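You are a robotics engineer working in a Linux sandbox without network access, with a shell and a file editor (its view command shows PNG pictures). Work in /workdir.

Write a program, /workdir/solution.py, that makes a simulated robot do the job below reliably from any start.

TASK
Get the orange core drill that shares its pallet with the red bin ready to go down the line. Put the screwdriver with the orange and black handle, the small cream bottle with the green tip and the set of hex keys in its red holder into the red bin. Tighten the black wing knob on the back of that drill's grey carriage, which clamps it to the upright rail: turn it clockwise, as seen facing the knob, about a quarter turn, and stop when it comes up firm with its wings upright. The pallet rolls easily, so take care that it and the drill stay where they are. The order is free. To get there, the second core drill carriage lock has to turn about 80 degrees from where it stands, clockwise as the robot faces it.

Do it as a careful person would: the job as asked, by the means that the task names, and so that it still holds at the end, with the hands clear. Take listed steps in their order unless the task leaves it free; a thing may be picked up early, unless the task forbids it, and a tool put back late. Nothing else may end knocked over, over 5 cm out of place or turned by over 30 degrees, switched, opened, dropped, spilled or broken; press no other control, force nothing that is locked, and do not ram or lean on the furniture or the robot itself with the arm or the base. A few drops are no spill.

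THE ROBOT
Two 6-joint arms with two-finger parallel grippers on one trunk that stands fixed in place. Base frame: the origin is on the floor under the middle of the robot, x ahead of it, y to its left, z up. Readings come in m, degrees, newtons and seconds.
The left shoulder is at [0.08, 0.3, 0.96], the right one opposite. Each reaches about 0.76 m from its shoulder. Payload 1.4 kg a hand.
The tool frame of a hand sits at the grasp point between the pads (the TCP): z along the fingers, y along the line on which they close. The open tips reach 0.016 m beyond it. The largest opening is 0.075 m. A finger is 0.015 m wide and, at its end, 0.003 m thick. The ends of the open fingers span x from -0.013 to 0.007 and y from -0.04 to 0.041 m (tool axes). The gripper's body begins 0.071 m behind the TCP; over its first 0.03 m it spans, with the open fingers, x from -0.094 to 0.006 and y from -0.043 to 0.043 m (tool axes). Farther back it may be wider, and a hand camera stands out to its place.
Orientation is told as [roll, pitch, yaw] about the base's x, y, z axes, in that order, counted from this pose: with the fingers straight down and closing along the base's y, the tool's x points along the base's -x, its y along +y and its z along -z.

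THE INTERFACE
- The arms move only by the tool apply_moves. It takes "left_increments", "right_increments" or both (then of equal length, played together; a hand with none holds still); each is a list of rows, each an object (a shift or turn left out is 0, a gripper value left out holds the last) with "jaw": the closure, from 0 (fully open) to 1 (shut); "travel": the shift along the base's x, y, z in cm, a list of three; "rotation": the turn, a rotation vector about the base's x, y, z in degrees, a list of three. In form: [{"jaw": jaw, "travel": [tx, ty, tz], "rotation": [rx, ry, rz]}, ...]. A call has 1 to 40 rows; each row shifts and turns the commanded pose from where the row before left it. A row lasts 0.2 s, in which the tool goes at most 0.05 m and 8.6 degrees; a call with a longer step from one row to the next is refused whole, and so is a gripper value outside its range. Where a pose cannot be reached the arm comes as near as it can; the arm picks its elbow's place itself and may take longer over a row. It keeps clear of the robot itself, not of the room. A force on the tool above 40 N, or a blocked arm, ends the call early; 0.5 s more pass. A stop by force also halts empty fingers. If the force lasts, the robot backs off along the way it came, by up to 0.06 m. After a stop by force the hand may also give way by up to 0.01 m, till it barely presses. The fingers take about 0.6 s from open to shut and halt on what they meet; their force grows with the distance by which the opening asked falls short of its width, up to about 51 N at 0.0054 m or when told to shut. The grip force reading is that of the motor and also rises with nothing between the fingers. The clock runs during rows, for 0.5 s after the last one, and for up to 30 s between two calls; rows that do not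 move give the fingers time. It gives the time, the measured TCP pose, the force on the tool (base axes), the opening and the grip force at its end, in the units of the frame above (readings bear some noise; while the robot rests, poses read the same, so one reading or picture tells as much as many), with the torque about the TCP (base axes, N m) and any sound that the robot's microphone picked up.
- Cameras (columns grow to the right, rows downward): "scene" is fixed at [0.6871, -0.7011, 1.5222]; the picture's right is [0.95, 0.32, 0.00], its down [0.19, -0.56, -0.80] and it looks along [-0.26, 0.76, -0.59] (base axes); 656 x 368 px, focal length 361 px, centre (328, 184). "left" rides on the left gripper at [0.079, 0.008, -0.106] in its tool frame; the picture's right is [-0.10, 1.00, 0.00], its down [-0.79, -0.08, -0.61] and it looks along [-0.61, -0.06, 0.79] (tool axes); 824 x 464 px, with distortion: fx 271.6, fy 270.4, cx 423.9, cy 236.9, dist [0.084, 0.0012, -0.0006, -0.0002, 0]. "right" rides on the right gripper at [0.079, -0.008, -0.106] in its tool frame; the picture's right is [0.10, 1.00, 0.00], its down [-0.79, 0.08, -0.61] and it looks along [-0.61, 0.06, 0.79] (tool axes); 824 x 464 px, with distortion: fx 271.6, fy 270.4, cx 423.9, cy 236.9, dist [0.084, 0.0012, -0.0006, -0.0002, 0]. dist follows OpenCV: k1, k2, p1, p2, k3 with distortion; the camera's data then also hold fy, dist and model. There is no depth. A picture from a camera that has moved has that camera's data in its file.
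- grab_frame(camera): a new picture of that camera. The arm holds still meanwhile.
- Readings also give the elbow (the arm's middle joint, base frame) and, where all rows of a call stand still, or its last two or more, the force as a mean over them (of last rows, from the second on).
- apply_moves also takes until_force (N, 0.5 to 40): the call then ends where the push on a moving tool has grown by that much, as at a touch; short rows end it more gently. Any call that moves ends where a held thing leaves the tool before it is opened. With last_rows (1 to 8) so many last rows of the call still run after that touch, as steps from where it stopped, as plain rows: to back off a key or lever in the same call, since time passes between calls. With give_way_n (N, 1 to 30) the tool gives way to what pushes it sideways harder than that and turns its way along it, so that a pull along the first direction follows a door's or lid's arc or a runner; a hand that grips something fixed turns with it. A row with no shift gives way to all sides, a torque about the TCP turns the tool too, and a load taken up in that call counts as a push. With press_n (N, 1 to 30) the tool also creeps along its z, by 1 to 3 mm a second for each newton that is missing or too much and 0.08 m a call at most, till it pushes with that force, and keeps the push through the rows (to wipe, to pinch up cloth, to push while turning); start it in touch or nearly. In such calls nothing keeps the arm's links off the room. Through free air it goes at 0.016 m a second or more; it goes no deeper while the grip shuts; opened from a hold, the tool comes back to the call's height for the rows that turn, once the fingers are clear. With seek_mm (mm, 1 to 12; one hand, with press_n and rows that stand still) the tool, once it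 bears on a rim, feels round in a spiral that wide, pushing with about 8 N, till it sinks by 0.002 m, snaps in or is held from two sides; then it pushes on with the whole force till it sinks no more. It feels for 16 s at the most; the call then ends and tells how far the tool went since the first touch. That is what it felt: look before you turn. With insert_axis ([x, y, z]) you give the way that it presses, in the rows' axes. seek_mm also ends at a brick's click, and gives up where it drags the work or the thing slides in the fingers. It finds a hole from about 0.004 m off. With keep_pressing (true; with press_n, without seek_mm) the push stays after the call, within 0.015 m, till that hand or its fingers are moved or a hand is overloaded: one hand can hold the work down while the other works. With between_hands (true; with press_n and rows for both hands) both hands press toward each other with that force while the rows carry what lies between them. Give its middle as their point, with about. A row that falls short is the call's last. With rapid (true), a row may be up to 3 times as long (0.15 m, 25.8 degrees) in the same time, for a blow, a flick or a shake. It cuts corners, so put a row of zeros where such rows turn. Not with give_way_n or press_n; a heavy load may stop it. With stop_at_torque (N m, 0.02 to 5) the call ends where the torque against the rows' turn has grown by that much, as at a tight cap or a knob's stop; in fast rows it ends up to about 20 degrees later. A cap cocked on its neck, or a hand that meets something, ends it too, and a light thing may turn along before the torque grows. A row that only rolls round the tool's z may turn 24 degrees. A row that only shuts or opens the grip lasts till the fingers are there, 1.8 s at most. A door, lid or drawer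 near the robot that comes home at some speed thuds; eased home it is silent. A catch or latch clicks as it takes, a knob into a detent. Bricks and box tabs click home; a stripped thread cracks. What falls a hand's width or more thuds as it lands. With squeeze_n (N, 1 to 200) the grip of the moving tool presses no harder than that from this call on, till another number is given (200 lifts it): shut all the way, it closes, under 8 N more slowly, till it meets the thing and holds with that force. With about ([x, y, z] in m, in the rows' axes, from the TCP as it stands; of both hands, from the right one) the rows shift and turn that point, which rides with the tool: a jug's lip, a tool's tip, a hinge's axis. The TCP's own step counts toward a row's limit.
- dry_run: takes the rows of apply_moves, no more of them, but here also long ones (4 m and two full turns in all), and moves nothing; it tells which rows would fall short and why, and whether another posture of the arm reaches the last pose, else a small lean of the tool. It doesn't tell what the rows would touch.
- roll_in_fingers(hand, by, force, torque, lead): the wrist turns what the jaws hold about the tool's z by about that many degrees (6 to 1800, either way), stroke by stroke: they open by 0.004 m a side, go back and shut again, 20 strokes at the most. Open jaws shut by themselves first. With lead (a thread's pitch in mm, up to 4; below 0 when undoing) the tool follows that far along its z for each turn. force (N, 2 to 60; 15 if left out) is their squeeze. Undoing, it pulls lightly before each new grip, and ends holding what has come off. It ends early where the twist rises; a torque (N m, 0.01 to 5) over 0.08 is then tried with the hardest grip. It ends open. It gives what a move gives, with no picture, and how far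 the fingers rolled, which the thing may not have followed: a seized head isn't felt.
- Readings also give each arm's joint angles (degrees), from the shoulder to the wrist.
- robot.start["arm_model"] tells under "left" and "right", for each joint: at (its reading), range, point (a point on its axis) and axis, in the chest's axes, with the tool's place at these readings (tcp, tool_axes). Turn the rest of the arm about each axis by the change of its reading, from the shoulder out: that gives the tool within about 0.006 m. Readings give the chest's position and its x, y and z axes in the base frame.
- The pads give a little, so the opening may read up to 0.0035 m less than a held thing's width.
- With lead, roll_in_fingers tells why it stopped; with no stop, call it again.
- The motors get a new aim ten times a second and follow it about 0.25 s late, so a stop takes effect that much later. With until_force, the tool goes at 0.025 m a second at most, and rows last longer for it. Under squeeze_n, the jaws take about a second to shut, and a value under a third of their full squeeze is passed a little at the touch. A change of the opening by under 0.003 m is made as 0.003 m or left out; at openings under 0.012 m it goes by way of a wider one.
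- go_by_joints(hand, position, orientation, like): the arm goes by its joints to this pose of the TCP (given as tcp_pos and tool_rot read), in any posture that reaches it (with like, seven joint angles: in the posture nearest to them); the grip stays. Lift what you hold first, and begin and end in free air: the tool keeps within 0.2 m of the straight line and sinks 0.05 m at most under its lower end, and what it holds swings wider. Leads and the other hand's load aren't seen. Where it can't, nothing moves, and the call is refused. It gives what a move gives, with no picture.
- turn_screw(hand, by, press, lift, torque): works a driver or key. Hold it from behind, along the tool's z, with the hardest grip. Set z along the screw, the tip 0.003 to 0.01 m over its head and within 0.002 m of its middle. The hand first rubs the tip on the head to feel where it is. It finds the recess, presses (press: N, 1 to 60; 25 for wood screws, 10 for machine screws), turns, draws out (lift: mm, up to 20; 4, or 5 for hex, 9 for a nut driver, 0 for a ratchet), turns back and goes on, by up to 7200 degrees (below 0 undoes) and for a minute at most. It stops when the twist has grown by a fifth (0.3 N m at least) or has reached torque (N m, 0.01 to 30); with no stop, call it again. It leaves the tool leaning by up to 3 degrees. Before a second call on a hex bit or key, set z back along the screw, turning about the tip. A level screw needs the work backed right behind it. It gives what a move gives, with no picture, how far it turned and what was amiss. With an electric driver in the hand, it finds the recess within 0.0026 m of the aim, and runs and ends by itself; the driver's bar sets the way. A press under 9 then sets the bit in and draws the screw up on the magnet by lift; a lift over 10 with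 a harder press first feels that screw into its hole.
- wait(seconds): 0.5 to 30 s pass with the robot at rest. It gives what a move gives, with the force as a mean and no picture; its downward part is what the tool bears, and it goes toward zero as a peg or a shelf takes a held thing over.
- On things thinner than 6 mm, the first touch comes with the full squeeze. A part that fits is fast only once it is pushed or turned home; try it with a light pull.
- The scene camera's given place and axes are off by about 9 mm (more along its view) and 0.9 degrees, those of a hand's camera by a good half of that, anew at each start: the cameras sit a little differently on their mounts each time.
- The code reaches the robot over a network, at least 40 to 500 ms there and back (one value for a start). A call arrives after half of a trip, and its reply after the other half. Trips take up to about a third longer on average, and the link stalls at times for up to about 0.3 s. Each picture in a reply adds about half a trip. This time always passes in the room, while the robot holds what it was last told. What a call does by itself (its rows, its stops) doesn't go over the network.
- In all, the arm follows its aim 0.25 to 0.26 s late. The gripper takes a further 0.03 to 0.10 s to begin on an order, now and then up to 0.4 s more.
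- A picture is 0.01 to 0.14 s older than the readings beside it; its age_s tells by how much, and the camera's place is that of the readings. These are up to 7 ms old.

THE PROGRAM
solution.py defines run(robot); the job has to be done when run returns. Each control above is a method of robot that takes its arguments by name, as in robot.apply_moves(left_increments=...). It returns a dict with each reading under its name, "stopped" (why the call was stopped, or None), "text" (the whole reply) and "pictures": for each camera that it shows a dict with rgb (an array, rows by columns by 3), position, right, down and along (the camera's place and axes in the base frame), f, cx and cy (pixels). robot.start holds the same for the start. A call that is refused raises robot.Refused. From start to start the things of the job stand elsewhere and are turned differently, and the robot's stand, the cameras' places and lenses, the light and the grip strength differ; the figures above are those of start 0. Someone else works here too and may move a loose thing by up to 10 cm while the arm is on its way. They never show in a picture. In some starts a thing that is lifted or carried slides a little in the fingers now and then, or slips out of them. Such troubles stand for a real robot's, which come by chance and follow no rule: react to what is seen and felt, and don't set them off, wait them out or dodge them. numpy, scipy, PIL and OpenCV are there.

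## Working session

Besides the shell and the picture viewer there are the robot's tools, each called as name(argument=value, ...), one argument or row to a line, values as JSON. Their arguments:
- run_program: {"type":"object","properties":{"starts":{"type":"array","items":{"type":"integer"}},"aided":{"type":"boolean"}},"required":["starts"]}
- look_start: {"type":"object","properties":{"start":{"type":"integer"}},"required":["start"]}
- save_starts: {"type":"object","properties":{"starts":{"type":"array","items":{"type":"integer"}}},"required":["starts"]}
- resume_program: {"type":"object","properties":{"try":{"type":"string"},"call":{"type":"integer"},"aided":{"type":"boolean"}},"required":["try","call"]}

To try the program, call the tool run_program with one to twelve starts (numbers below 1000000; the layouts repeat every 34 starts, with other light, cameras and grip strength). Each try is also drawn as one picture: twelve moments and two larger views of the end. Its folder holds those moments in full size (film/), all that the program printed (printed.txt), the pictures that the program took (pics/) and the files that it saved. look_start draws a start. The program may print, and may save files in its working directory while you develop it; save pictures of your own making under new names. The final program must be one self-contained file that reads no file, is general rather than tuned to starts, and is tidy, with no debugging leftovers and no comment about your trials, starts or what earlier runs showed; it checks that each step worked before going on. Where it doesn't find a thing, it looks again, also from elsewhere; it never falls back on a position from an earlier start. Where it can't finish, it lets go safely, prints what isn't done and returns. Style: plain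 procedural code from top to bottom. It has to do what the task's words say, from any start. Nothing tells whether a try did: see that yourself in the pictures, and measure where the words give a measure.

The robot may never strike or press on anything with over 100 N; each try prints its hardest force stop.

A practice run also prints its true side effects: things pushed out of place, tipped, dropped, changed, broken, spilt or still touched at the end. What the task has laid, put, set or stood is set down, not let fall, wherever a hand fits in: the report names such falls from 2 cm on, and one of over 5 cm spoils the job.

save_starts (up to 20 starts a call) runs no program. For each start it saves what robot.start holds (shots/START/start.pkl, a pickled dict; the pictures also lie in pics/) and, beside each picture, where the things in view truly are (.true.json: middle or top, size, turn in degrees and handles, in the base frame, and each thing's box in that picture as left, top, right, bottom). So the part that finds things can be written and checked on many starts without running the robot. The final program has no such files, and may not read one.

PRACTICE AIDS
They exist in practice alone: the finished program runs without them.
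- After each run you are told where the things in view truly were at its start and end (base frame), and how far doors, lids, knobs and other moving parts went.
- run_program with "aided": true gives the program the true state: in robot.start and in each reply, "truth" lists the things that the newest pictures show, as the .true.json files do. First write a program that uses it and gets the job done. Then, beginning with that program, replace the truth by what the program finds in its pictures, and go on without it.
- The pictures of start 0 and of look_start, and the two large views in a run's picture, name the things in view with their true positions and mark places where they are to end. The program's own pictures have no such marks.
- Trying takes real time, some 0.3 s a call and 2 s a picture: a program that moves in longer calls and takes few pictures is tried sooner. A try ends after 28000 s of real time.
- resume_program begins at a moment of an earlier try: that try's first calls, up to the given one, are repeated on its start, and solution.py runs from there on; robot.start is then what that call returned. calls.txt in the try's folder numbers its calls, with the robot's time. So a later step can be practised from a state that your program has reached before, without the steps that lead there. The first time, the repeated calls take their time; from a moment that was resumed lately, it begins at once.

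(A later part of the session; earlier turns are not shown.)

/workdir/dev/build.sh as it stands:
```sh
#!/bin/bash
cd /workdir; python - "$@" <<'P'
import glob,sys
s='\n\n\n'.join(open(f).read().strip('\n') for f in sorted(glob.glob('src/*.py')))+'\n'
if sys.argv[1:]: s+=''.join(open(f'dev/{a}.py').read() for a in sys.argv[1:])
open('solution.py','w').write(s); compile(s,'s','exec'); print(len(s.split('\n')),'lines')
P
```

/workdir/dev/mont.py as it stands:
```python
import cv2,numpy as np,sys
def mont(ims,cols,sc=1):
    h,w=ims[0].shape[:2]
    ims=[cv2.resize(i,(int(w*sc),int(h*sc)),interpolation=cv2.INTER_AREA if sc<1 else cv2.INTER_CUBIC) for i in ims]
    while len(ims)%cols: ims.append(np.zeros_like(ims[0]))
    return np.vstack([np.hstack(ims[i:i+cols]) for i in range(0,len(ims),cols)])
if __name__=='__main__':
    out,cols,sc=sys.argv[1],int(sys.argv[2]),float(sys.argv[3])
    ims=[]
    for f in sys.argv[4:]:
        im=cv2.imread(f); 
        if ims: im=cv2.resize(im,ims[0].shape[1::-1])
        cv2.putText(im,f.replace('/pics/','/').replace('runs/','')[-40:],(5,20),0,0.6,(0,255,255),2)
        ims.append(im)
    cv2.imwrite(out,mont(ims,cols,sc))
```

run_program(
  starts=[1023,1024,1025,1026,1027,1028,1029,1030,1031,1032,1033],
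)

```text
start 1023: the program ran to its end; ended at 281 s after 117 calls; force stops 0; side effects: none; picture: runs/021_start1023/film.png
truly, at the start (base frame, m): hex key set middle [0.533, -0.119, 0.734], turned -171.0 degrees; parts bin middle [0.581, 0.091, 0.755], turned -11.0 degrees; threadlock bottle middle [0.673, -0.11, 0.782], turned -19.0 degrees; cross screwdriver middle [0.646, -0.32, 0.735], turned -5.0 degrees; second core drill carriage lock middle [0.704, -0.092, 1.094], turned to 90.0 degrees (shut 0.0, open 180.0)
truly, at the end (base frame, m): hex key set middle [0.594, 0.147, 0.745], turned -171.0 degrees; parts bin middle [0.581, 0.091, 0.755], turned -11.0 degrees; threadlock bottle middle [0.558, 0.056, 0.786], turned -40.0 degrees; cross screwdriver middle [0.582, 0.097, 0.739], turned 111.0 degrees; second core drill carriage lock middle [0.704, -0.092, 1.093], turned to 180.0 degrees (shut 0.0, open 180.0)
truly, parts that move: second core drill carriage lock turns from 0 (shut) to 180 (open) degrees: 90 at the start, 90 to 180 on the way, 180 at the end; second core drill feed shaft turns from 0 (shut) to 360 (open) degrees: 1.3 at the start, 1.3 to 2.3 on the way, 2.3 at the end; second core drill switch turns from -25 (shut) to 25 (open) degrees: -25 at the start, -25 to -25 on the way, -25 at the end; second core drill carriage slides from 0 (shut) to 256 (open) mm: -0.3 at the start, -0.6 to -0.3 on the way, -0.6 at the end; second pallet turntable turns from 0 (shut) to 360 (open) degrees: -0 at the start, -0 to -0 on the way, 0 at the end; conveyor roller turns from 0 (shut) to 360 (open) degrees: -0 at the start, -0.5 to -0 on the way, -0.5 at the end; conveyor roller turns from 0 (shut) to 360 (open)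 degrees: -0 at the start, -0 to -0 on the way, -0 at the end; third core drill carriage lock turns from 0 (shut) to 180 (open) degrees: 0 at the start, 0 to 0 on the way, 0 at the end

start 1024: the program ran to its end; ended at 269 s after 118 calls; force stops 0; side effects: none; picture: runs/021_start1024/film.png
truly, at the start (base frame, m): hex key set middle [0.539, 0.037, 0.734], turned 68.0 degrees; parts bin middle [0.585, 0.217, 0.755], turned 113.0 degrees; threadlock bottle middle [0.682, 0.028, 0.782], turned -58.0 degrees; cross screwdriver middle [0.584, -0.153, 0.735], turned -28.0 degrees; second core drill carriage lock middle [0.704, 0.008, 1.094], turned to 90.0 degrees (shut 0.0, open 180.0)
truly, at the end (base frame, m): hex key set middle [0.569, 0.179, 0.738], turned -165.0 degrees; parts bin middle [0.585, 0.216, 0.755], turned 113.0 degrees; threadlock bottle middle [0.627, 0.248, 0.786], turned -107.0 degrees; cross screwdriver middle [0.591, 0.22, 0.739], turned -5.0 degrees; second core drill carriage lock middle [0.704, 0.007, 1.093], turned to 180.0 degrees (shut 0.0, open 180.0)
truly, parts that move: second core drill carriage lock turns from 0 (shut) to 180 (open) degrees: 90 at the start, 90 to 180 on the way, 180 at the end; second core drill switch turns from -25 (shut) to 25 (open) degrees: -25 at the start, -25 to -25 on the way, -25 at the end; second core drill carriage slides from 0 (shut) to 256 (open) mm: -0.3 at the start, -0.6 to -0.3 on the way, -0.6 at the end; second core drill feed shaft turns from 0 (shut) to 360 (open) degrees: 1.3 at the start, 1.3 to 2.3 on the way, 2.3 at the end; second pallet turntable turns from 0 (shut) to 360 (open) degrees: -0 at the start, -0 to 0.1 on the way, 0.1 at the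 end; conveyor roller turns from 0 (shut) to 360 (open) degrees: -0 at the start, -0 to -0 on the way, -0 at the end; second core drill water valve turns from 0 (shut) to 80 (open) degrees: 0 at the start, 0 to 0.1 on the way, 0.1 at the end; conveyor roller turns from 0 (shut) to 360 (open) degrees: -0 at the start, -1 to -0 on the way, -1 at the end

start 1025: the program ran to its end; ended at 297 s after 119 calls; force stops 0; side effects: none; picture: runs/021_start1025/film.png
truly, at the start (base frame, m): hex key set middle [0.568, -0.038, 0.734], turned 75.0 degrees; parts bin middle [0.507, 0.126, 0.755], turned 98.0 degrees; threadlock bottle middle [0.499, -0.018, 0.782], turned -175.0 degrees; cross screwdriver middle [0.582, -0.28, 0.735], turned 78.0 degrees; second core drill carriage lock middle [0.654, -0.042, 1.094], turned to 90.0 degrees (shut 0.0, open 180.0); conveyor roller middle [0.745, -0.265, 0.637], turned to -0.0 degrees (shut 0.0, open 360.0); conveyor roller middle [0.745, 0.362, 0.637], turned to -0.0 degrees (shut 0.0, open 360.0); conveyor roller middle [0.745, 0.235, 0.637], turned to -0.0 degrees (shut 0.0, open 360.0); conveyor roller middle [0.745, -0.39, 0.637], turned to 0.0 degrees (shut 0.0, open 360.0); core drill middle [0.77, -0.04, 1.13], turned 1.0 degrees
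truly, at the end (base frame, m): hex key set middle [0.48, 0.097, 0.738], turned -3.0 degrees; parts bin middle [0.507, 0.125, 0.755], turned 98.0 degrees; threadlock bottle middle [0.556, 0.153, 0.786], turned 98.0 degrees; cross screwdriver middle [0.513, 0.133, 0.739], turned -22.0 degrees; second core drill carriage lock middle [0.654, -0.042, 1.093], turned to 180.0 degrees (shut 0.0, open 180.0)
truly, parts that move: second core drill carriage lock turns from 0 (shut) to 180 (open) degrees: 90 at the start, 90 to 180 on the way, 180 at the end; conveyor roller turns from 0 (shut) to 360 (open) degrees: -0 at the start, -0.2 to -0 on the way, -0.2 at the end; conveyor roller turns from 0 (shut) to 360 (open) degrees: -0 at the start, -0 to -0 on the way, -0 at the end; conveyor roller turns from 0 (shut) to 360 (open) degrees: -0 at the start, -0.3 to -0 on the way, -0.3 at the end; conveyor roller turns from 0 (shut) to 360 (open) degrees: 0 at the start, 0 to 0 on the way, 0 at the end; second core drill feed shaft turns from 0 (shut) to 360 (open) degrees: 1.3 at the start, 1.3 to 2.3 on the way, 2.3 at the end; second core drill carriage slides from 0 (shut) to 256 (open) mm: -0.3 at the start, -0.6 to -0.3 on the way, -0.6 at the end; second core drill switch turns from -25 (shut) to 25 (open) degrees: -25 at the start, -25 to -25 on the way, -25 at the end

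start 1026: the program ran to its end; ended at 337 s after 137 calls; force stops 0; side effects: none; picture: runs/021_start1026/film.png
truly, at the start (base frame, m): hex key set middle [0.436, -0.056, 0.734], turned 18.0 degrees; parts bin middle [0.643, 0.132, 0.755], turned 71.0 degrees; threadlock bottle middle [0.611, -0.129, 0.782], turned 108.0 degrees; cross screwdriver middle [0.555, -0.278, 0.735], turned 144.0 degrees; second core drill carriage lock middle [0.654, -0.092, 1.094], turned to 90.0 degrees (shut 0.0, open 180.0); core drill middle [0.77, -0.09, 1.13], turned 1.0 degrees; conveyor roller middle [0.745, -0.315, 0.637], turned to -0.0 degrees (shut 0.0, open 360.0); conveyor roller middle [0.745, 0.312, 0.637], turned to -0.0 degrees (shut 0.0, open 360.0); second pallet turntable middle [0.745, -0.11, 0.708], turned to -0.0 degrees (shut 0.0, open 360.0); conveyor roller middle [0.745, -0.19, 0.637], turned to -0.0 degrees (shut 0.0, open 360.0); conveyor roller middle [0.745, 0.185, 0.637], turned to -0.0 degrees (shut 0.0, open 360.0); line pallet middle [0.745, -0.11, 0.672], turned 0.0 degrees; conveyor roller middle [0.745, 0.437, 0.637], turned to -0.0 degrees (shut 0.0, open 360.0); conveyor roller middle [0.745, -0.44, 0.637], turned to 0.0 degrees (shut 0.0, open 360.0)
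truly, at the end (base frame, m): hex key set middle [0.624, 0.172, 0.738], turned -13.0 degrees; parts bin middle [0.643, 0.132, 0.755], turned 71.0 degrees; threadlock bottle middle [0.689, 0.105, 0.786], turned 165.0 degrees; cross screwdriver middle [0.648, 0.134, 0.739], turned 12.0 degrees; second core drill carriage lock middle [0.654, -0.092, 1.093], turned to 180.0 degrees (shut 0.0, open 180.0); third core drill carriage lock middle [0.684, 0.569, 1.088], turned to 0.0 degrees (shut 0.0, open 180.0); core drill middle [0.8, 0.565, 1.13], turned -2.0 degrees; third pallet turntable middle [0.745, 0.552, 0.708], turned to 0.0 degrees (shut 0.0, open 360.0)
truly, parts that move: second core drill carriage lock turns from 0 (shut) to 180 (open) degrees: 90 at the start, 89.9 to 180 on the way, 180 at the end; conveyor roller turns from 0 (shut) to 360 (open) degrees: -0 at the start, -0 to -0 on the way, -0 at the end; conveyor roller turns from 0 (shut) to 360 (open) degrees: -0 at the start, -0 to -0 on the way, 0 at the end; second pallet turntable turns from 0 (shut) to 360 (open) degrees: -0 at the start, -0 to -0 on the way, -0 at the end; conveyor roller turns from 0 (shut) to 360 (open) degrees: -0 at the start, -0 to -0 on the way, -0 at the end; conveyor roller turns from 0 (shut) to 360 (open) degrees: -0 at the start, -0 to -0 on the way, -0 at the end; conveyor roller turns from 0 (shut) to 360 (open) degrees: -0 at the start, -0 to -0 on the way, 0 at the end; conveyor roller turns from 0 (shut) to 360 (open) degrees: 0 at the start, 0 to 0 on the way, 0 at the end

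start 1027: the program ran to its end; ended at 485 s after 209 calls; force stops 0; side effects: none; picture: runs/021_start1027/film.png
truly, at the start (base frame, m): hex key set middle [0.57, -0.01, 0.734], turned 0.0 degrees; parts bin middle [0.544, 0.129, 0.755], turned 69.0 degrees; threadlock bottle middle [0.639, -0.065, 0.782], turned -14.0 degrees; cross screwdriver middle [0.583, -0.25, 0.735], turned 125.0 degrees; second core drill carriage lock middle [0.704, -0.042, 1.094], turned to 90.0 degrees (shut 0.0, open 180.0)
truly, at the end (base frame, m): hex key set middle [0.585, 0.134, 0.755], turned 2.0 degrees; parts bin middle [0.544, 0.129, 0.755], turned 69.0 degrees; threadlock bottle middle [0.512, 0.184, 0.786], turned 64.0 degrees; cross screwdriver middle [0.552, 0.129, 0.739], turned 9.0 degrees; second core drill carriage lock middle [0.704, -0.042, 1.093], turned to 180.0 degrees (shut 0.0, open 180.0)
truly, parts that move: second core drill carriage lock turns from 0 (shut) to 180 (open) degrees: 90 at the start, 90 to 180 on the way, 180 at the end; second core drill feed shaft turns from 0 (shut) to 360 (open) degrees: 1.3 at the start, 1.3 to 2.5 on the way, 2.5 at the end; second core drill switch turns from -25 (shut) to 25 (open) degrees: -25 at the start, -25 to -25 on the way, -25 at the end; second core drill carriage slides from 0 (shut) to 256 (open) mm: -0.3 at the start, -0.6 to -0.3 on the way, -0.6 at the end; second core drill water valve turns from 0 (shut) to 80 (open) degrees: 0 at the start, 0 to 0 on the way, 0 at the end; second pallet turntable turns from 0 (shut) to 360 (open) degrees: -0 at the start, -0 to -0 on the way, -0 at the end; third core drill carriage lock turns from 0 (shut) to 180 (open) degrees: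 0 at the start, 0 to 0 on the way, 0 at the end; second core drill spindle turns from 0 (shut) to 360 (open) degrees: 0 at the start, 0 to 0 on the way, 0 at the end
Trying again: the hex keys slipped out.
Trying again: the hex keys slipped out.

start 1028: the program ran to its end; ended at 281 s after 111 calls; force stops 0; side effects: none; picture: runs/021_start1028/film.png
truly, at the start (base frame, m): hex key set middle [0.567, -0.098, 0.734], turned 70.0 degrees; parts bin middle [0.486, 0.087, 0.755], turned -80.0 degrees; threadlock bottle middle [0.488, -0.081, 0.782], turned -138.0 degrees; cross screwdriver middle [0.501, -0.296, 0.735], turned -115.0 degrees; second core drill carriage lock middle [0.654, -0.092, 1.094], turned to 90.0 degrees (shut 0.0, open 180.0); core drill middle [0.77, -0.09, 1.13], turned 1.0 degrees; conveyor roller middle [0.745, -0.315, 0.637], turned to -0.0 degrees (shut 0.0, open 360.0); conveyor roller middle [0.745, 0.312, 0.637], turned to -0.0 degrees (shut 0.0, open 360.0); second pallet turntable middle [0.745, -0.11, 0.708], turned to -0.0 degrees (shut 0.0, open 360.0); conveyor roller middle [0.745, -0.19, 0.637], turned to -0.0 degrees (shut 0.0, open 360.0); conveyor roller middle [0.745, 0.185, 0.637], turned to -0.0 degrees (shut 0.0, open 360.0); third core drill carriage lock middle [0.684, 0.569, 1.09], turned to 0.0 degrees (shut 0.0, open 180.0); line pallet middle [0.745, -0.11, 0.672], turned 0.0 degrees; conveyor roller middle [0.745, 0.437, 0.637], turned to -0.0 degrees (shut 0.0, open 360.0); conveyor roller middle [0.745, -0.44, 0.637], turned to 0.0 degrees (shut 0.0, open 360.0)
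truly, at the end (base frame, m): hex key set middle [0.458, 0.053, 0.738], turned 1.0 degrees; parts bin middle [0.486, 0.088, 0.755], turned -80.0 degrees; threadlock bottle middle [0.527, 0.116, 0.786], turned -150.0 degrees; cross screwdriver middle [0.484, 0.087, 0.739], turned -22.0 degrees; second core drill carriage lock middle [0.654, -0.091, 1.093], turned to 180.0 degrees (shut 0.0, open 180.0); third core drill carriage lock middle [0.684, 0.569, 1.09], turned to 0.0 degrees (shut 0.0, open 180.0); core drill middle [0.8, 0.565, 1.13], turned -2.0 degrees; third pallet turntable middle [0.745, 0.552, 0.708], turned to -0.0 degrees (shut 0.0, open 360.0)
truly, parts that move: second core drill carriage lock turns from 0 (shut) to 180 (open) degrees: 90 at the start, 90 to 180 on the way, 180 at the end; conveyor roller turns from 0 (shut) to 360 (open) degrees: -0 at the start, -0 to 1.9 on the way, 1.9 at the end; conveyor roller turns from 0 (shut) to 360 (open) degrees: -0 at the start, -0 to -0 on the way, -0 at the end; second pallet turntable turns from 0 (shut) to 360 (open) degrees: -0 at the start, -0 to 0.1 on the way, 0 at the end; conveyor roller turns from 0 (shut) to 360 (open) degrees: -0 at the start, -0 to 1.9 on the way, 1.9 at the end; conveyor roller turns from 0 (shut) to 360 (open) degrees: -0 at the start, -0 to 1.9 on the way, 1.8 at the end; third core drill carriage lock turns from 0 (shut) to 180 (open) degrees: 0 at the start, 0 to 0 on the way, 0 at the end; conveyor roller turns from 0 (shut) to 360 (open) degrees: -0 at the start, -0 to -0 on the way, -0 at the end

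start 1029: the program ran to its end; ended at 589 s after 179 calls; force stops 0; side effects: none; picture: runs/021_start1029/film.png
truly, at the start (base frame, m): hex key set middle [0.687, 0.031, 0.734], turned 87.0 degrees; parts bin middle [0.525, 0.132, 0.755], turned -164.0 degrees; threadlock bottle middle [0.674, -0.089, 0.782], turned 70.0 degrees; cross screwdriver middle [0.492, -0.226, 0.735], turned -64.0 degrees; second core drill carriage lock middle [0.704, -0.042, 1.094], turned to 90.0 degrees (shut 0.0, open 180.0)
truly, at the end (base frame, m): hex key set middle [0.543, -0.069, 0.734], turned 135.0 degrees; parts bin middle [0.522, 0.13, 0.755], turned -166.0 degrees; threadlock bottle middle [0.464, -0.099, 0.782], turned 19.0 degrees; cross screwdriver middle [0.53, 0.138, 0.739], turned 131.0 degrees; second core drill carriage lock middle [0.704, -0.042, 1.093], turned to 180.0 degrees (shut 0.0, open 180.0); third core drill carriage lock middle [0.734, 0.619, 1.09], turned to 0.0 degrees (shut 0.0, open 180.0)
truly, parts that move: second core drill carriage lock turns from 0 (shut) to 180 (open) degrees: 90 at the start, 90 to 180 on the way, 180 at the end; second core drill feed shaft turns from 0 (shut) to 360 (open) degrees: 1.3 at the start, 1.3 to 2.3 on the way, 2.3 at the end; second core drill switch turns from -25 (shut) to 25 (open) degrees: -25 at the start, -25 to -25 on the way, -25 at the end; second core drill carriage slides from 0 (shut) to 256 (open) mm: -0.3 at the start, -0.6 to -0.3 on the way, -0.6 at the end; second core drill water valve turns from 0 (shut) to 80 (open) degrees: 0 at the start, 0 to 0.1 on the way, 0.1 at the end; second pallet turntable turns from 0 (shut) to 360 (open) degrees: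 -0 at the start, -0 to -0 on the way, 0 at the end; conveyor roller turns from 0 (shut) to 360 (open) degrees: -0 at the start, -0 to 0.2 on the way, -0 at the end; conveyor roller turns from 0 (shut) to 360 (open) degrees: -0 at the start, -0 to 0.2 on the way, -0 at the end
Trying again: no spot for the hex keys was found.
Trying again: no spot for the hex keys was found.
Trying again: no spot for the hex keys was found.
Trying again: no spot for the hex keys was found.
Trying again: no spot for the hex keys was found.
Trying again: no spot for the hex keys was found.
Trying again: no spot for the hex keys was found.
Not done: putting the hex keys into the bin.
Not done: putting the bottle into the bin.

start 1030: the program ran to its end; ended at 340 s after 160 calls; force stops 0; side effects: none; picture: runs/021_start1030/film.png
truly, at the start (base frame, m): hex key set middle [0.546, 0.02, 0.734], turned 153.0 degrees; parts bin middle [0.587, 0.208, 0.755], turned 141.0 degrees; threadlock bottle middle [0.59, -0.13, 0.782], turned -121.0 degrees; cross screwdriver middle [0.651, -0.145, 0.735], turned -92.0 degrees; second core drill carriage lock middle [0.704, 0.008, 1.094], turned to 90.0 degrees (shut 0.0, open 180.0)
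truly, at the end (base frame, m): hex key set middle [0.612, 0.242, 0.745], turned 151.0 degrees; parts bin middle [0.587, 0.208, 0.755], turned 141.0 degrees; threadlock bottle middle [0.581, 0.155, 0.786], turned -133.0 degrees; cross screwdriver middle [0.591, 0.21, 0.739], turned 20.0 degrees; second core drill carriage lock middle [0.704, 0.008, 1.093], turned to 180.0 degrees (shut 0.0, open 180.0); third core drill carriage lock middle [0.734, 0.669, 1.089], turned to 0.0 degrees (shut 0.0, open 180.0)
truly, parts that move: second core drill carriage lock turns from 0 (shut) to 180 (open) degrees: 90 at the start, 90 to 180 on the way, 180 at the end; second core drill feed shaft turns from 0 (shut) to 360 (open) degrees: 1.3 at the start, 1.3 to 2.3 on the way, 2.3 at the end; second core drill switch turns from -25 (shut) to 25 (open) degrees: -25 at the start, -25 to -25 on the way, -25 at the end; second core drill carriage slides from 0 (shut) to 256 (open) mm: -0.3 at the start, -0.6 to -0.3 on the way, -0.6 at the end; second core drill water valve turns from 0 (shut) to 80 (open) degrees: 0 at the start, 0 to 0.1 on the way, 0.1 at the end; second pallet turntable turns from 0 (shut) to 360 (open) degrees: -0 at the start, -0 to -0 on the way, -0 at the end; third core drill carriage lock turns from 0 (shut) to 180 (open) degrees: 0 at the start, 0 to 0 on the way, 0 at the end; second core drill spindle turns from 0 (shut) to 360 (open) degrees: 0 at the start, 0 to 0 on the way, -0 at the end

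start 1031: the program ran to its end; ended at 316 s after 140 calls; force stops 0; side effects: none; picture: runs/021_start1031/film.png
truly, at the start (base frame, m): hex key set middle [0.64, -0.052, 0.734], turned -96.0 degrees; parts bin middle [0.559, 0.118, 0.755], turned -93.0 degrees; threadlock bottle middle [0.482, -0.044, 0.782], turned -155.0 degrees; cross screwdriver middle [0.603, -0.183, 0.735], turned -162.0 degrees; second core drill carriage lock middle [0.704, -0.042, 1.094], turned to 90.0 degrees (shut 0.0, open 180.0)
truly, at the end (base frame, m): hex key set middle [0.516, 0.126, 0.744], turned -120.0 degrees; parts bin middle [0.559, 0.118, 0.755], turned -93.0 degrees; threadlock bottle middle [0.611, 0.087, 0.786], turned 158.0 degrees; cross screwdriver middle [0.561, 0.119, 0.739], turned -151.0 degrees; second core drill carriage lock middle [0.704, -0.042, 1.093], turned to 180.0 degrees (shut 0.0, open 180.0)
truly, parts that move: second core drill carriage lock turns from 0 (shut) to 180 (open) degrees: 90 at the start, 90 to 180 on the way, 180 at the end; second core drill feed shaft turns from 0 (shut) to 360 (open) degrees: 1.3 at the start, 1.3 to 2.3 on the way, 2.3 at the end; second core drill switch turns from -25 (shut) to 25 (open) degrees: -25 at the start, -25 to -25 on the way, -25 at the end; second core drill carriage slides from 0 (shut) to 256 (open) mm: -0.3 at the start, -0.6 to -0.3 on the way, -0.6 at the end; second pallet turntable turns from 0 (shut) to 360 (open) degrees: -0 at the start, -0.1 to -0 on the way, -0.1 at the end; third core drill carriage lock turns from 0 (shut) to 180 (open) degrees: 0 at the start, 0 to 0 on the way, 0 at the end; second core drill spindle turns from 0 (shut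) to 360 (open) degrees: 0 at the start, 0 to 0 on the way, -0 at the end; conveyor roller turns from 0 (shut) to 360 (open) degrees: 0.2 at the start, 0.2 to 0.2 on the way, 0.2 at the end

start 1032: the program ran to its end; ended at 292 s after 122 calls; force stops 0; side effects: none; picture: runs/021_start1032/film.png
truly, at the start (base frame, m): hex key set middle [0.493, -0.073, 0.734], turned 34.0 degrees; parts bin middle [0.534, 0.145, 0.755], turned 154.0 degrees; threadlock bottle middle [0.607, -0.07, 0.782], turned -179.0 degrees; cross screwdriver middle [0.655, -0.241, 0.735], turned 11.0 degrees; second core drill carriage lock middle [0.704, -0.042, 1.094], turned to 90.0 degrees (shut 0.0, open 180.0)
truly, at the end (base frame, m): hex key set middle [0.549, 0.182, 0.748], turned 0.0 degrees; parts bin middle [0.534, 0.145, 0.755], turned 154.0 degrees; threadlock bottle middle [0.504, 0.118, 0.786], turned -143.0 degrees; cross screwdriver middle [0.543, 0.152, 0.739], turned 95.0 degrees; second core drill carriage lock middle [0.704, -0.042, 1.093], turned to 180.0 degrees (shut 0.0, open 180.0)
truly, parts that move: second core drill carriage lock turns from 0 (shut) to 180 (open) degrees: 90 at the start, 89.9 to 180 on the way, 180 at the end; second core drill feed shaft turns from 0 (shut) to 360 (open) degrees: 1.3 at the start, 1.3 to 2.4 on the way, 2.4 at the end; second core drill switch turns from -25 (shut) to 25 (open) degrees: -25 at the start, -25 to -25 on the way, -25 at the end; second core drill carriage slides from 0 (shut) to 256 (open) mm: -0.3 at the start, -0.6 to -0.3 on the way, -0.6 at the end; second pallet turntable turns from 0 (shut) to 360 (open) degrees: -0 at the start, -0 to -0 on the way, -0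 at the end; conveyor roller turns from 0 (shut) to 360 (open) degrees: -0 at the start, -0 to 0.1 on the way, 0.1 at the end; conveyor roller turns from 0 (shut) to 360 (open) degrees: -0 at the start, -0 to 0.1 on the way, 0.1 at the end; second core drill water valve turns from 0 (shut) to 80 (open) degrees: 0 at the start, 0 to 0 on the way, 0 at the end

start 1033: the program ran to its end; ended at 280 s after 117 calls; force stops 0; side effects: none; picture: runs/021_start1033/film.png
truly, at the start (base frame, m): hex key set middle [0.431, -0.068, 0.734], turned 13.0 degrees; parts bin middle [0.504, 0.068, 0.755], turned -101.0 degrees; threadlock bottle middle [0.458, -0.261, 0.782], turned -142.0 degrees; cross screwdriver middle [0.556, -0.244, 0.735], turned 71.0 degrees; second core drill carriage lock middle [0.654, -0.092, 1.094], turned to 90.0 degrees (shut 0.0, open 180.0); core drill middle [0.77, -0.09, 1.13], turned 1.0 degrees; conveyor roller middle [0.745, -0.315, 0.637], turned to -0.0 degrees (shut 0.0, open 360.0); conveyor roller middle [0.745, 0.312, 0.637], turned to -0.0 degrees (shut 0.0, open 360.0); second pallet turntable middle [0.745, -0.11, 0.708], turned to -0.0 degrees (shut 0.0, open 360.0); third core drill carriage lock middle [0.684, 0.569, 1.09], turned to 0.0 degrees (shut 0.0, open 180.0); conveyor roller middle [0.745, -0.19, 0.637], turned to -0.0 degrees (shut 0.0, open 360.0); conveyor roller middle [0.745, 0.185, 0.637], turned to -0.0 degrees (shut 0.0, open 360.0); conveyor roller middle [0.745, 0.437, 0.637], turned to -0.0 degrees (shut 0.0, open 360.0); line pallet middle [0.745, -0.11, 0.672], turned 0.0 degrees; conveyor roller middle [0.745, -0.44, 0.637], turned to 0.0 degrees (shut 0.0, open 360.0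)
truly, at the end (base frame, m): hex key set middle [0.539, 0.062, 0.747], turned 38.0 degrees; parts bin middle [0.504, 0.068, 0.755], turned -101.0 degrees; threadlock bottle middle [0.451, 0.051, 0.786], turned 9.0 degrees; cross screwdriver middle [0.5, 0.064, 0.739], turned -45.0 degrees; second core drill carriage lock middle [0.654, -0.092, 1.093], turned to 180.0 degrees (shut 0.0, open 180.0); third core drill carriage lock middle [0.684, 0.569, 1.09], turned to 0.0 degrees (shut 0.0, open 180.0); core drill middle [0.8, 0.565, 1.13], turned -2.0 degrees; third pallet turntable middle [0.745, 0.552, 0.708], turned to -0.0 degrees (shut 0.0, open 360.0)
truly, parts that move: second core drill carriage lock turns from 0 (shut) to 180 (open) degrees: 90 at the start, 90 to 180 on the way, 180 at the end; conveyor roller turns from 0 (shut) to 360 (open) degrees: -0 at the start, -0.1 to -0 on the way, -0.1 at the end; conveyor roller turns from 0 (shut) to 360 (open) degrees: -0 at the start, -0 to -0 on the way, -0 at the end; second pallet turntable turns from 0 (shut) to 360 (open) degrees: -0 at the start, -0 to -0 on the way, -0 at the end; third core drill carriage lock turns from 0 (shut) to 180 (open) degrees: 0 at the start, 0 to 0 on the way, 0 at the end; conveyor roller turns from 0 (shut) to 360 (open) degrees: -0 at the start, -0.1 to -0 on the way, -0.1 at the end; conveyor roller turns from 0 (shut) to 360 (open) degrees: -0 at the start, -0.1 to -0 on the way, -0.1 at the end; conveyor roller turns from 0 (shut) to 360 (open) degrees: -0 at the start, -0 to -0 on the way, -0 at the end
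```

View /workdir/runs/021_start1029/film.png

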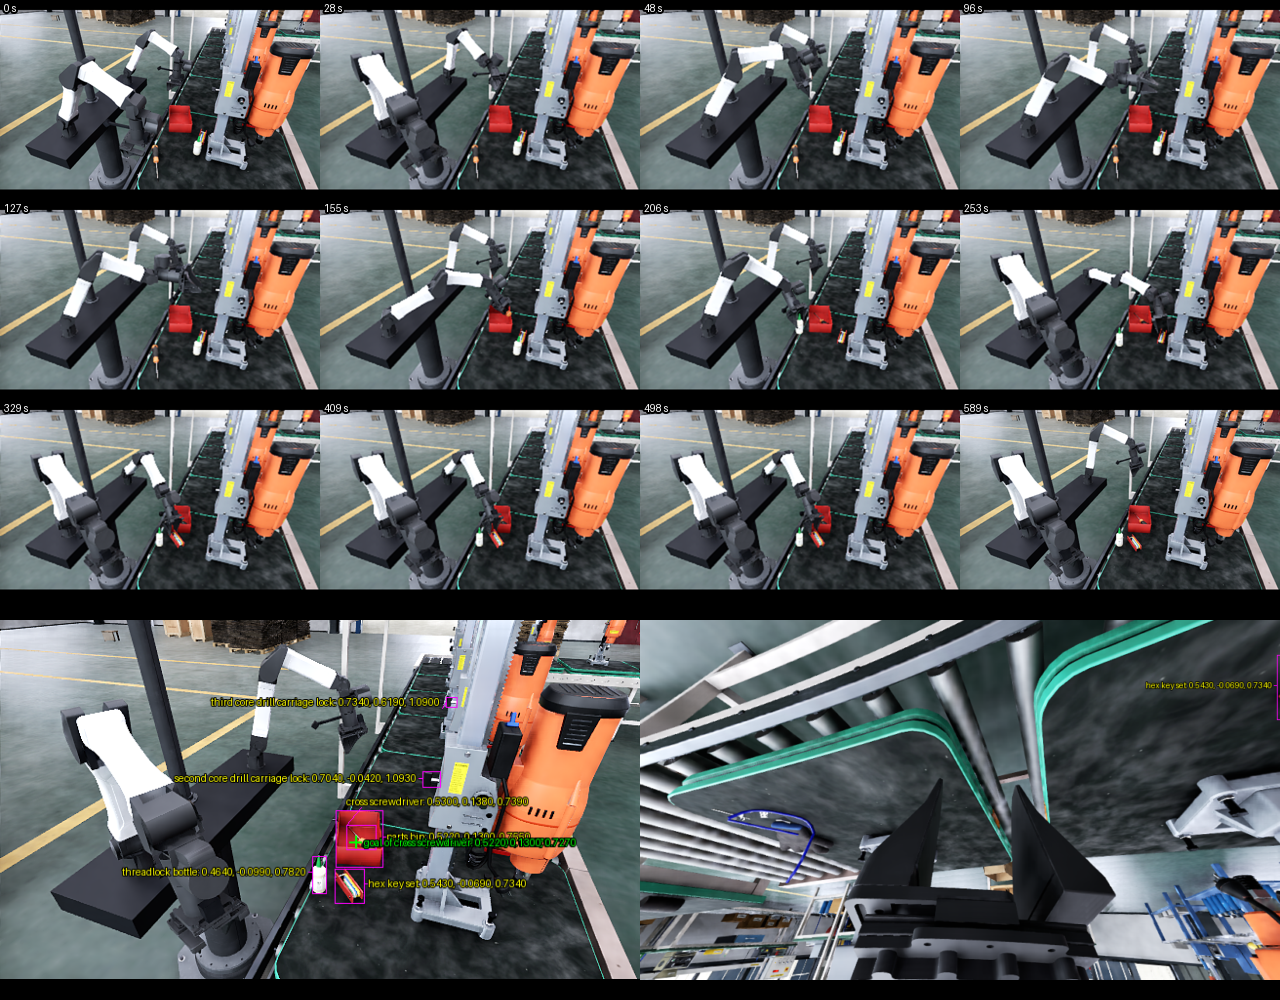

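```bash
cd /workdir; ls runs/021_start1029 runs/021_start1029/pics | head -150 | tr '\n' ' '; echo; awk '{printf "%s:%s:%s ", $1,$2,substr($4,1,5)}' runs/021_start1029/calls.txt; echo; cat dev/hook*.py | head -150; ls dev
```

```text
runs/021_start1029: calls.txt film film.png pics printed.txt solution.py  runs/021_start1029/pics: 000_left.json 000_left.png 000_right.json 000_right.png 000_scene.json 000_scene.png 005_left.json 005_left.png 008_left.json 008_left.png 010_left.json 010_left.png 013_left.json 013_left.png 015_left.json 015_left.png 018_left.json 018_left.png 020_left.json 020_left.png 026_right.json 026_right.png 028_right.json 028_right.png 031_right.json 031_right.png 034_right.json 034_right.png 036_right.json 036_right.png 039_right.json 039_right.png 041_right.json 041_right.png 046_right.json 046_right.png 049_right.json 049_right.png 065_right.json 065_right.png 069_right.json 069_right.png 072_right.json 072_right.png 080_right.json 080_right.png 091_right.json 091_right.png 095_right.json 095_right.png 097_right.json 097_right.png 106_right.json 106_right.png 117_right.json 117_right.png 122_left.json 122_left.png 124_left.json 124_left.png 132_left.json 132_left.png 134_left.json 134_left.png 137_left.json 137_left.png 139_left.json 139_left.png 142_left.json 142_left.png 144_left.json 144_left.png 147_left.json 147_left.png 149_left.json 149_left.png 151_left.json 151_left.png 154_left.json 154_left.png 156_left.json 156_left.png 158_left.json 158_left.png 161_left.json 161_left.png 163_left.json 163_left.png 165_left.json 165_left.png 168_left.json 168_left.png 170_left.json 170_left.png 173_left.json 173_left.png 175_left.json 175_left.png 177_left.json 177_left.png 180_left.json 180_left.png 182_left.json 182_left.png 184_left.json 184_left.png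 187_left.json 187_left.png 189_left.json 189_left.png 191_left.json 191_left.png 194_left.json 194_left.png 196_left.json 196_left.png 198_left.json 198_left.png 201_left.json 201_left.png 203_left.json 203_left.png 205_left.json 205_left.png 208_left.json 208_left.png 210_left.json 210_left.png 212_left.json 212_left.png 
1:2.2:apply 2:6.0:apply 3:10.3:apply 4:10.6:grab_ 5:13.2:apply 6:13.4:grab_ 7:16.2:apply 8:16.4:grab_ 9:21.7:apply 10:21.9:grab_ 11:24.8:apply 12:25.1:grab_ 13:28.0:apply 14:28.2:grab_ 15:30.1:apply 16:30.4:grab_ 17:33.8:apply 18:37.9:apply 19:42.5:apply 20:42.7:grab_ 21:45.2:apply 22:45.4:grab_ 23:48.2:apply 24:48.4:grab_ 25:53.5:apply 26:53.8:grab_ 27:56.5:apply 28:56.7:grab_ 29:59.3:apply 30:59.5:grab_ 31:61.5:apply 32:61.7:grab_ 33:90.5:apply 34:96.3:apply 35:96.5:grab_ 36:99.9:apply 37:101.0:apply 38:101.2:grab_ 39:103.6:apply 40:105.3:apply 41:108.2:apply 42:110.9:apply 43:113.7:apply 44:115.0:apply 45:116.6:apply 46:117.9:apply 47:119.2:apply 48:120.5:apply 49:121.7:apply 50:123.4:apply 51:123.6:grab_ 52:126.5:apply 53:131.7:apply 54:131.9:grab_ 55:136.4:apply 56:136.6:grab_ 57:139.9:apply 58:141.1:apply 59:142.6:apply 60:144.5:apply 61:154.6:apply 62:154.8:grab_ 63:159.2:apply 64:160.4:apply 65:161.7:apply 66:164.2:apply 67:165.3:apply 68:166.5:apply 69:168.0:apply 70:169.7:apply 71:171.4:apply 72:171.6:grab_ 73:181.2:apply 74:185.8:apply 75:186.0:grab_ 76:189.4:apply 77:189.7:grab_ 78:193.1:apply 79:194.4:apply 80:195.5:apply 81:198.0:apply 82:200.0:apply 83:205.7:apply 84:206.0:grab_ 85:210.2:apply 86:211.3:apply 87:212.6:apply 88:215.3:apply 89:216.5:apply 90:217.6:apply 91:218.7:apply 92:220.2:apply 93:221.8:apply 94:222.1:grab_ 95:238.9:apply 96:240.2:apply 97:245.3:apply 98:245.5:grab_ 99:249.2:apply 100:249.4:grab_ 101:252.7:apply 102:254.1:apply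 103:255.8:apply 104:258.3:apply 105:267.2:apply 106:267.4:grab_ 107:279.1:apply 108:279.3:grab_ 109:289.0:apply 110:289.2:grab_ 111:299.8:apply 112:300.1:grab_ 113:308.5:apply 114:308.8:grab_ 115:320.1:apply 116:320.3:grab_ 117:329.1:apply 118:329.4:grab_ 119:335.1:apply 120:335.3:grab_ 121:341.0:apply 122:341.2:grab_ 123:346.9:apply 124:347.2:grab_ 125:352.9:apply 126:353.1:grab_ 127:359.1:apply 128:359.3:grab_ 129:365.2:apply 130:365.4:grab_ 131:371.4:apply 132:371.7:grab_ 133:379.5:apply 134:379.7:grab_ 135:388.1:apply 136:388.3:grab_ 137:398.9:apply 138:399.2:grab_ 139:408.6:apply 140:408.8:grab_ 141:419.9:apply 142:420.2:grab_ 143:429.6:apply 144:429.8:grab_ 145:439.5:apply 146:439.8:grab_ 147:450.0:apply 148:450.3:grab_ 149:460.2:apply 150:460.5:grab_ 151:468.3:apply 152:468.5:grab_ 153:477.0:apply 154:477.2:grab_ 155:488.0:apply 156:488.2:grab_ 157:497.6:apply 158:497.8:grab_ 159:508.9:apply 160:509.1:grab_ 161:517.7:apply 162:518.0:grab_ 163:526.9:apply 164:527.1:grab_ 165:535.1:apply 166:535.3:grab_ 167:544.5:apply 168:544.7:grab_ 169:555.2:apply 170:555.4:grab_ 171:564.1:apply 172:564.3:grab_ 173:573.5:apply 174:573.7:grab_ 175:581.2:apply 176:582.1:apply 177:584.2:apply 178:585.1:go_by 179:588.9:apply 


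# ================================================================ DEV HOOK
import pickle, time, traceback, copy
_L = open('log.txt', 'w'); _T0 = time.time(); _TR = {}; _J = [None]; _RGB = []; _NOW = [0]
np.set_printoptions(precision=1, suppress=True, linewidth=200)
_NAMES = {'hex key set': 'hex keys', 'threadlock bottle': 'bottle', 'cross screwdriver': 'screwdriver', 'parts bin': 'bin', 'second core drill carriage lock': 'knob'}
def _log(*a): print(f'[{_NOW[0]:5.0f}]', *a, file=_L, flush=True)
class _Robot:
    def __init__(s, r): s.r = r; s.start = r.start; s.Refused = r.Refused; s.n = 0; s._truth(r.start)
    def _truth(s, rep):
        _NOW[0] = rep.get('time_s', _NOW[0]) or _NOW[0]
        for t in rep.get('truth') or []:
            n = _NAMES.get(t['name'])
            if n:
                old = _TR.get(n); _TR[n] = t
                if old and n != getattr(_J[0], 'held', None) and (norm(np.subtract(old['centre'], t['centre'])) > 0.0025 or abs(old.get('now', 0) - t.get('now', 0)) > 0.5):
                    _log('   TRUTH moved', n, np.subtract(t['centre'], old['centre']) * 1000, 'tilt', t.get('tilt'), t.get('now', ''))
    def __getattr__(s, k):
        def f(**kw):
            rep = getattr(s.r, k)(**kw); s.n += 1; s._truth(rep); s.last = rep
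            if rep.get('stopped'): _log('   STOPPED', rep['stopped'])
            snd = [l for l in rep.get('text', '').split('\n') if 'sound' in l.lower() or 'heard' in l.lower()]
            if snd: _log('   ', snd)
            if k == 'grab_frame': _RGB.append(next(iter(rep['pictures'].values()))['rgb'])
            return rep
        return f
def _err(job, n):
    p = job.pose.get(n)
    if p is None or n in job.lost: return f'{n[:4]} LOST'
    yaw = np.degrees(np.arctan2(p[1, 0], p[0, 0])); t = _TR.get(n)
    if n == 'knob': yaw = np.degrees(np.arctan2(p[2, 1], p[1, 1]))
    if t is None: return f'{n[:4]} @{p[0,3]*1e3:.0f},{p[1,3]*1e3:.0f},{p[2,3]*1e3:.0f} {yaw:.0f}'
    e = (p[:3, 3] - t['centre']) * 1000
    a = yaw - (t['now'] - 90) if n == 'knob' else (yaw - t['yaw'] - 90 * (n == 'bin') + 90) % 180 - 90
    return f'{n[:4]} {e[0]:.0f},{e[1]:.0f},{e[2]:.0f}' + (f' {a:.1f}' if abs(p[2, 0]) < .7 else '')
def _overlay(job,view,rgb):
    im=cv2.cvtColor(rgb,cv2.COLOR_RGB2BGR); eye=view.camera[:3,3]; ways=np.float32(view.camera[:3,:3])@ray_grid(view.lens,view.shape); D=np.full(ways.shape[1],np.inf); L=np.zeros(len(D),int)
    for k,(n,p) in enumerate(job.pose.items()):
        if n in job.lost: continue
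        d,pt=cast([q for q in THINGS[n].parts if q.paint>CLUTTER],p,eye,ways); L=np.where(d<D,pt.astype(int)+20*k,L); D=np.minimum(d,D)
    L=np.where(view.colours==UNSEEN,-1,L).reshape(232,412); e=np.zeros(L.shape,bool); e[:-1]|=L[:-1]!=L[1:]; e[:,:-1]|=L[:,:-1]!=L[:,1:]
    r,c=np.nonzero(e); im[2*r+1,2*c+1]=im[2*r,2*c+1]=im[2*r+1,2*c]=(255,255,0)
    return im
def _wrap(name, after=None, before=None):
    f = globals()[name]
    def g(*a, **k):
        if before: before(*a, **k)
        r = f(*a, **k)
        if after: after(r, *a, **k)
        return r
    globals()[name] = g
def _state(job): return ' | '.join(_err(job, n) for n in THINGS if n != 'drill')
def _after_look(view, job, hand, *a):
    i = len(job.views) - 1
    _log(f'look {i} {hand} links {len(view.links)} play {np.abs(view.play).max():.1f}:', _state(job), f'grip {job.grip[:3,3]*1000}' if job.held else '')
    cv2.imwrite(f'look{i:03d}.jpg', _overlay(job, view, _RGB[-1]), [1, 88])
def _after_survey(r, job):
    _log('survey', [len(v.links) for v in job.views], _state(job), 'drill yaw', np.degrees(job.pose['drill'][1, 0]).round(1) if 'drill' in job.pose else None)
    for h in HANDS: _log('  fit', h, job.fit[h])
    cv2.imwrite('survey.jpg', np.vstack([np.hstack([_overlay(job, job.views[i + 2], _RGB[i]) for i in row]) for row in ((1, 4), (5, 8), (11, 12))]), [1, 85])
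def _after_plan(p, job, *a):
    if p is None: return _log('PLAN none')
    tool = p.spot @ inv(p.grip)
    _log(f'PLAN call {job.robot.n} {p.name} {p.hand} bin={p.goal.into_bin} cost {p.cost:.1f} tilt {np.degrees(np.arctan2(-tool[2,0],-tool[2,2])):.0f} open {p.opening*1000:.0f} spot', p.spot[:3, 3] * 1000, f'drop {(p.spot[2,3]+extent(p.name,p.goal.rest)[0][2]-MAT_Z-.003*p.goal.into_bin)*1000:.0f}')
def _after_glide(r, job, hand, tool, *a, **k):
    e = difference(tool_now(job, hand), tool); _log('  glide', hand, tool[:3, 3] * 1000, 'err', e[:3] * 1000, f'{np.degrees(norm(e[3:])):.1f}', 'F', job.robot.last.get(hand + '_ft_force'), f'w {job.opening[hand]*1000:.1f}')
_wrap('begin', lambda job, *a: _J.__setitem__(0, job)); _wrap('look', _after_look); _wrap('survey', _after_survey)
_wrap('plan_next', _after_plan); _wrap('refit_spot', lambda r, job, p, g: _after_plan(p, job)); _wrap('glide', _after_glide)
_wrap('set_opening', lambda r, job, hand, o, *a: _log(f'  jaw {hand} {o*1000:.0f} -> {job.opening[hand]*1000:.1f}'))
_wrap('search', lambda r, job, n, views, *a: _log('  search', n, len(views), r) if job.calibrated and (r or len(views) > 1 or n not in job.lost) else None)
_wrap('recover', before=lambda job, s: _log('SETBACK call', job.robot.n, s))
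_SN = []; _DR = []
def _snapshot(job, name, view):
    _SN.append(dict(name=name, view=len(job.views) - 1, camera=view.camera.copy(), pose=copy.deepcopy(job.pose), lost=set(job.lost), held=job.held, holder=job.holder, joints=dict(job.joints), flaws=dict(job.flaws), truth=copy.deepcopy(_TR)))
def _snap_after(r, job, name, view): _SN[-1]['after'] = None if name in job.lost else job.pose[name].copy()
_wrap('follow', _snap_after, _snapshot)
_wrap('add_view', lambda v, job, hand, p: (setattr(v, 'opening', job.opening[hand]), setattr(v, 'read', p['position']), setattr(v, 'calibrated', job.calibrated), setattr(v, 'meta', {k: x for k, x in p.items() if k != 'rgb'}), cv2.imwrite(f'raw{len(job.views)-1:03d}.png', np.uint8(p['rgb'])[..., ::-1])))
_send = send
def send(job, hand, rows, **o):
    before = job.joints[hand]; aim = job.aim[hand]; r = _send(job, hand, rows, **o)
    _DR.append(dict(t=_NOW[0], hand=hand, before=before, aim=aim, joints=job.joints[hand], sag=job.sag[hand], held=job.held if job.holder == hand else None, grip=job.grip, rows=rows, stopped=r, F=job.robot.last.get(hand + '_ft_force'), M=job.robot.last.get(hand + '_torque'), text=job.robot.last['text']))
    return r
_wrap('look_at_knob', lambda r, job, hand: _log('  knob', _err(job, 'knob'), 'true', _TR.get('knob', {}).get('now')))
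_run = run
def run(robot):
    try:
        _run(_Robot(robot))
    except Exception:
        _log(traceback.format_exc()); print(traceback.format_exc()[-200:])
    job = _J[0]; _log('END', _state(job), f'real {time.time()-_T0:.0f} cpu {time.process_time():.0f} views {len(job.views)}')
    job.robot = job.plan = None; job.snapshots = _SN; job.drives = _DR
    for v in job.views: v.texture = v.bare = v.shade = v.ways = v.colours = None
    import gzip; pickle.dump(job, gzip.open('job.pkl.gz', 'wb', 1))
base.py
bias.py
bstat.py
bstat2.py
bstat3.py
build.sh
cam.py
cases.py
cls.py
cls2.py
design.py
drill.py
drill2.py
drill3.py
e1.py
e2.py
e3.py
errfit.py
find.py
ftest.py
ftsum.py
held.py
hook.py
kcache.py
kexp.py
kin.py
kn.py
knob1.py
knob2.py
kshow.py
ktest.py
lay.py
load.py
lost.py
mkcases.py
mkheld.py
mont.py
mosaic.py
near.py
plantest.py
r8.py
refind.py
reg.py
replay.py
resync.py
sagfit.py
sub.py
sum.py
t.py
t2.py
t3.py
t4.py
t5.py
t6.py
t7.py
truth.py
v1.py
v2.py
v3.py
v4.py
v5.py
v6.py
v7.py
v8.py
```

```bash
cd /workdir/dev && P=../runs/021_start1029/pics; python mont.py /tmp/m.png 3 0.7 $P/124_left.png $P/132_left.png $P/134_left.png $P/137_left.png $P/139_left.png $P/149_left.png $P/156_left.png $P/182_left.png $P/212_left.png; cd ..; dev/build.sh hook; python - <<'E'
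import json,glob
for f in sorted(glob.glob('/workdir/runs/021_start1029/pics/*left.json'))[8:]:
    d=json.load(open(f)); print(f[-13:-10],[round(x*1000) for x in d['position']],[round(x,2) for x in d['along']], end=' | ')
E
```

```text
1667 lines
122 [645, 191, 845] [0.24, -0.97, -0.02] | 124 [648, 191, 796] [0.24, -0.97, -0.03] | 132 [431, 28, 828] [0.71, -0.69, -0.13] | 134 [429, 24, 822] [0.71, -0.69, -0.09] | 137 [425, 28, 818] [0.71, -0.69, -0.09] | 139 [426, 28, 820] [0.72, -0.69, -0.09] | 142 [425, 29, 818] [0.71, -0.69, -0.09] | 144 [425, 30, 818] [0.71, -0.7, -0.08] | 147 [426, 28, 819] [0.71, -0.7, -0.08] | 149 [424, 30, 818] [0.7, -0.71, -0.07] | 151 [425, 29, 818] [0.71, -0.7, -0.07] | 154 [426, 29, 820] [0.71, -0.7, -0.06] | 156 [424, 31, 817] [0.71, -0.71, -0.06] | 158 [426, 31, 817] [0.71, -0.7, -0.05] | 161 [427, 31, 818] [0.71, -0.7, -0.06] | 163 [424, 33, 818] [0.71, -0.7, -0.06] | 165 [425, 32, 819] [0.71, -0.7, -0.05] | 168 [427, 33, 818] [0.71, -0.7, -0.05] | 170 [425, 33, 818] [0.71, -0.7, -0.05] | 173 [424, 34, 817] [0.71, -0.7, -0.05] | 175 [427, 33, 819] [0.71, -0.7, -0.04] | 177 [427, 31, 820] [0.71, -0.7, -0.04] | 180 [427, 31, 822] [0.71, -0.7, -0.04] | 182 [426, 32, 820] [0.71, -0.7, -0.04] | 184 [427, 31, 820] [0.7, -0.71, -0.04] | 187 [429, 31, 822] [0.7, -0.71, -0.04] | 189 [428, 32, 820] [0.7, -0.71, -0.04] | 191 [425, 34, 818] [0.7, -0.71, -0.05] | 194 [428, 33, 819] [0.71, -0.71, -0.04] | 196 [428, 34, 819] [0.71, -0.71, -0.04] | 198 [428, 32, 820] [0.71, -0.71, -0.04] | 201 [426, 32, 820] [0.7, -0.71, -0.04] | 203 [426, 32, 819] [0.7, -0.71, -0.04] | 205 [427, 32, 818] [0.7, -0.71, -0.04] | 208 [427, 33, 817] [0.7, -0.71, -0.03] | 210 [427, 35, 816] [0.7, -0.72, -0.03] | 212 [430, 35, 817] [0.69, -0.72, -0.02] | 
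```

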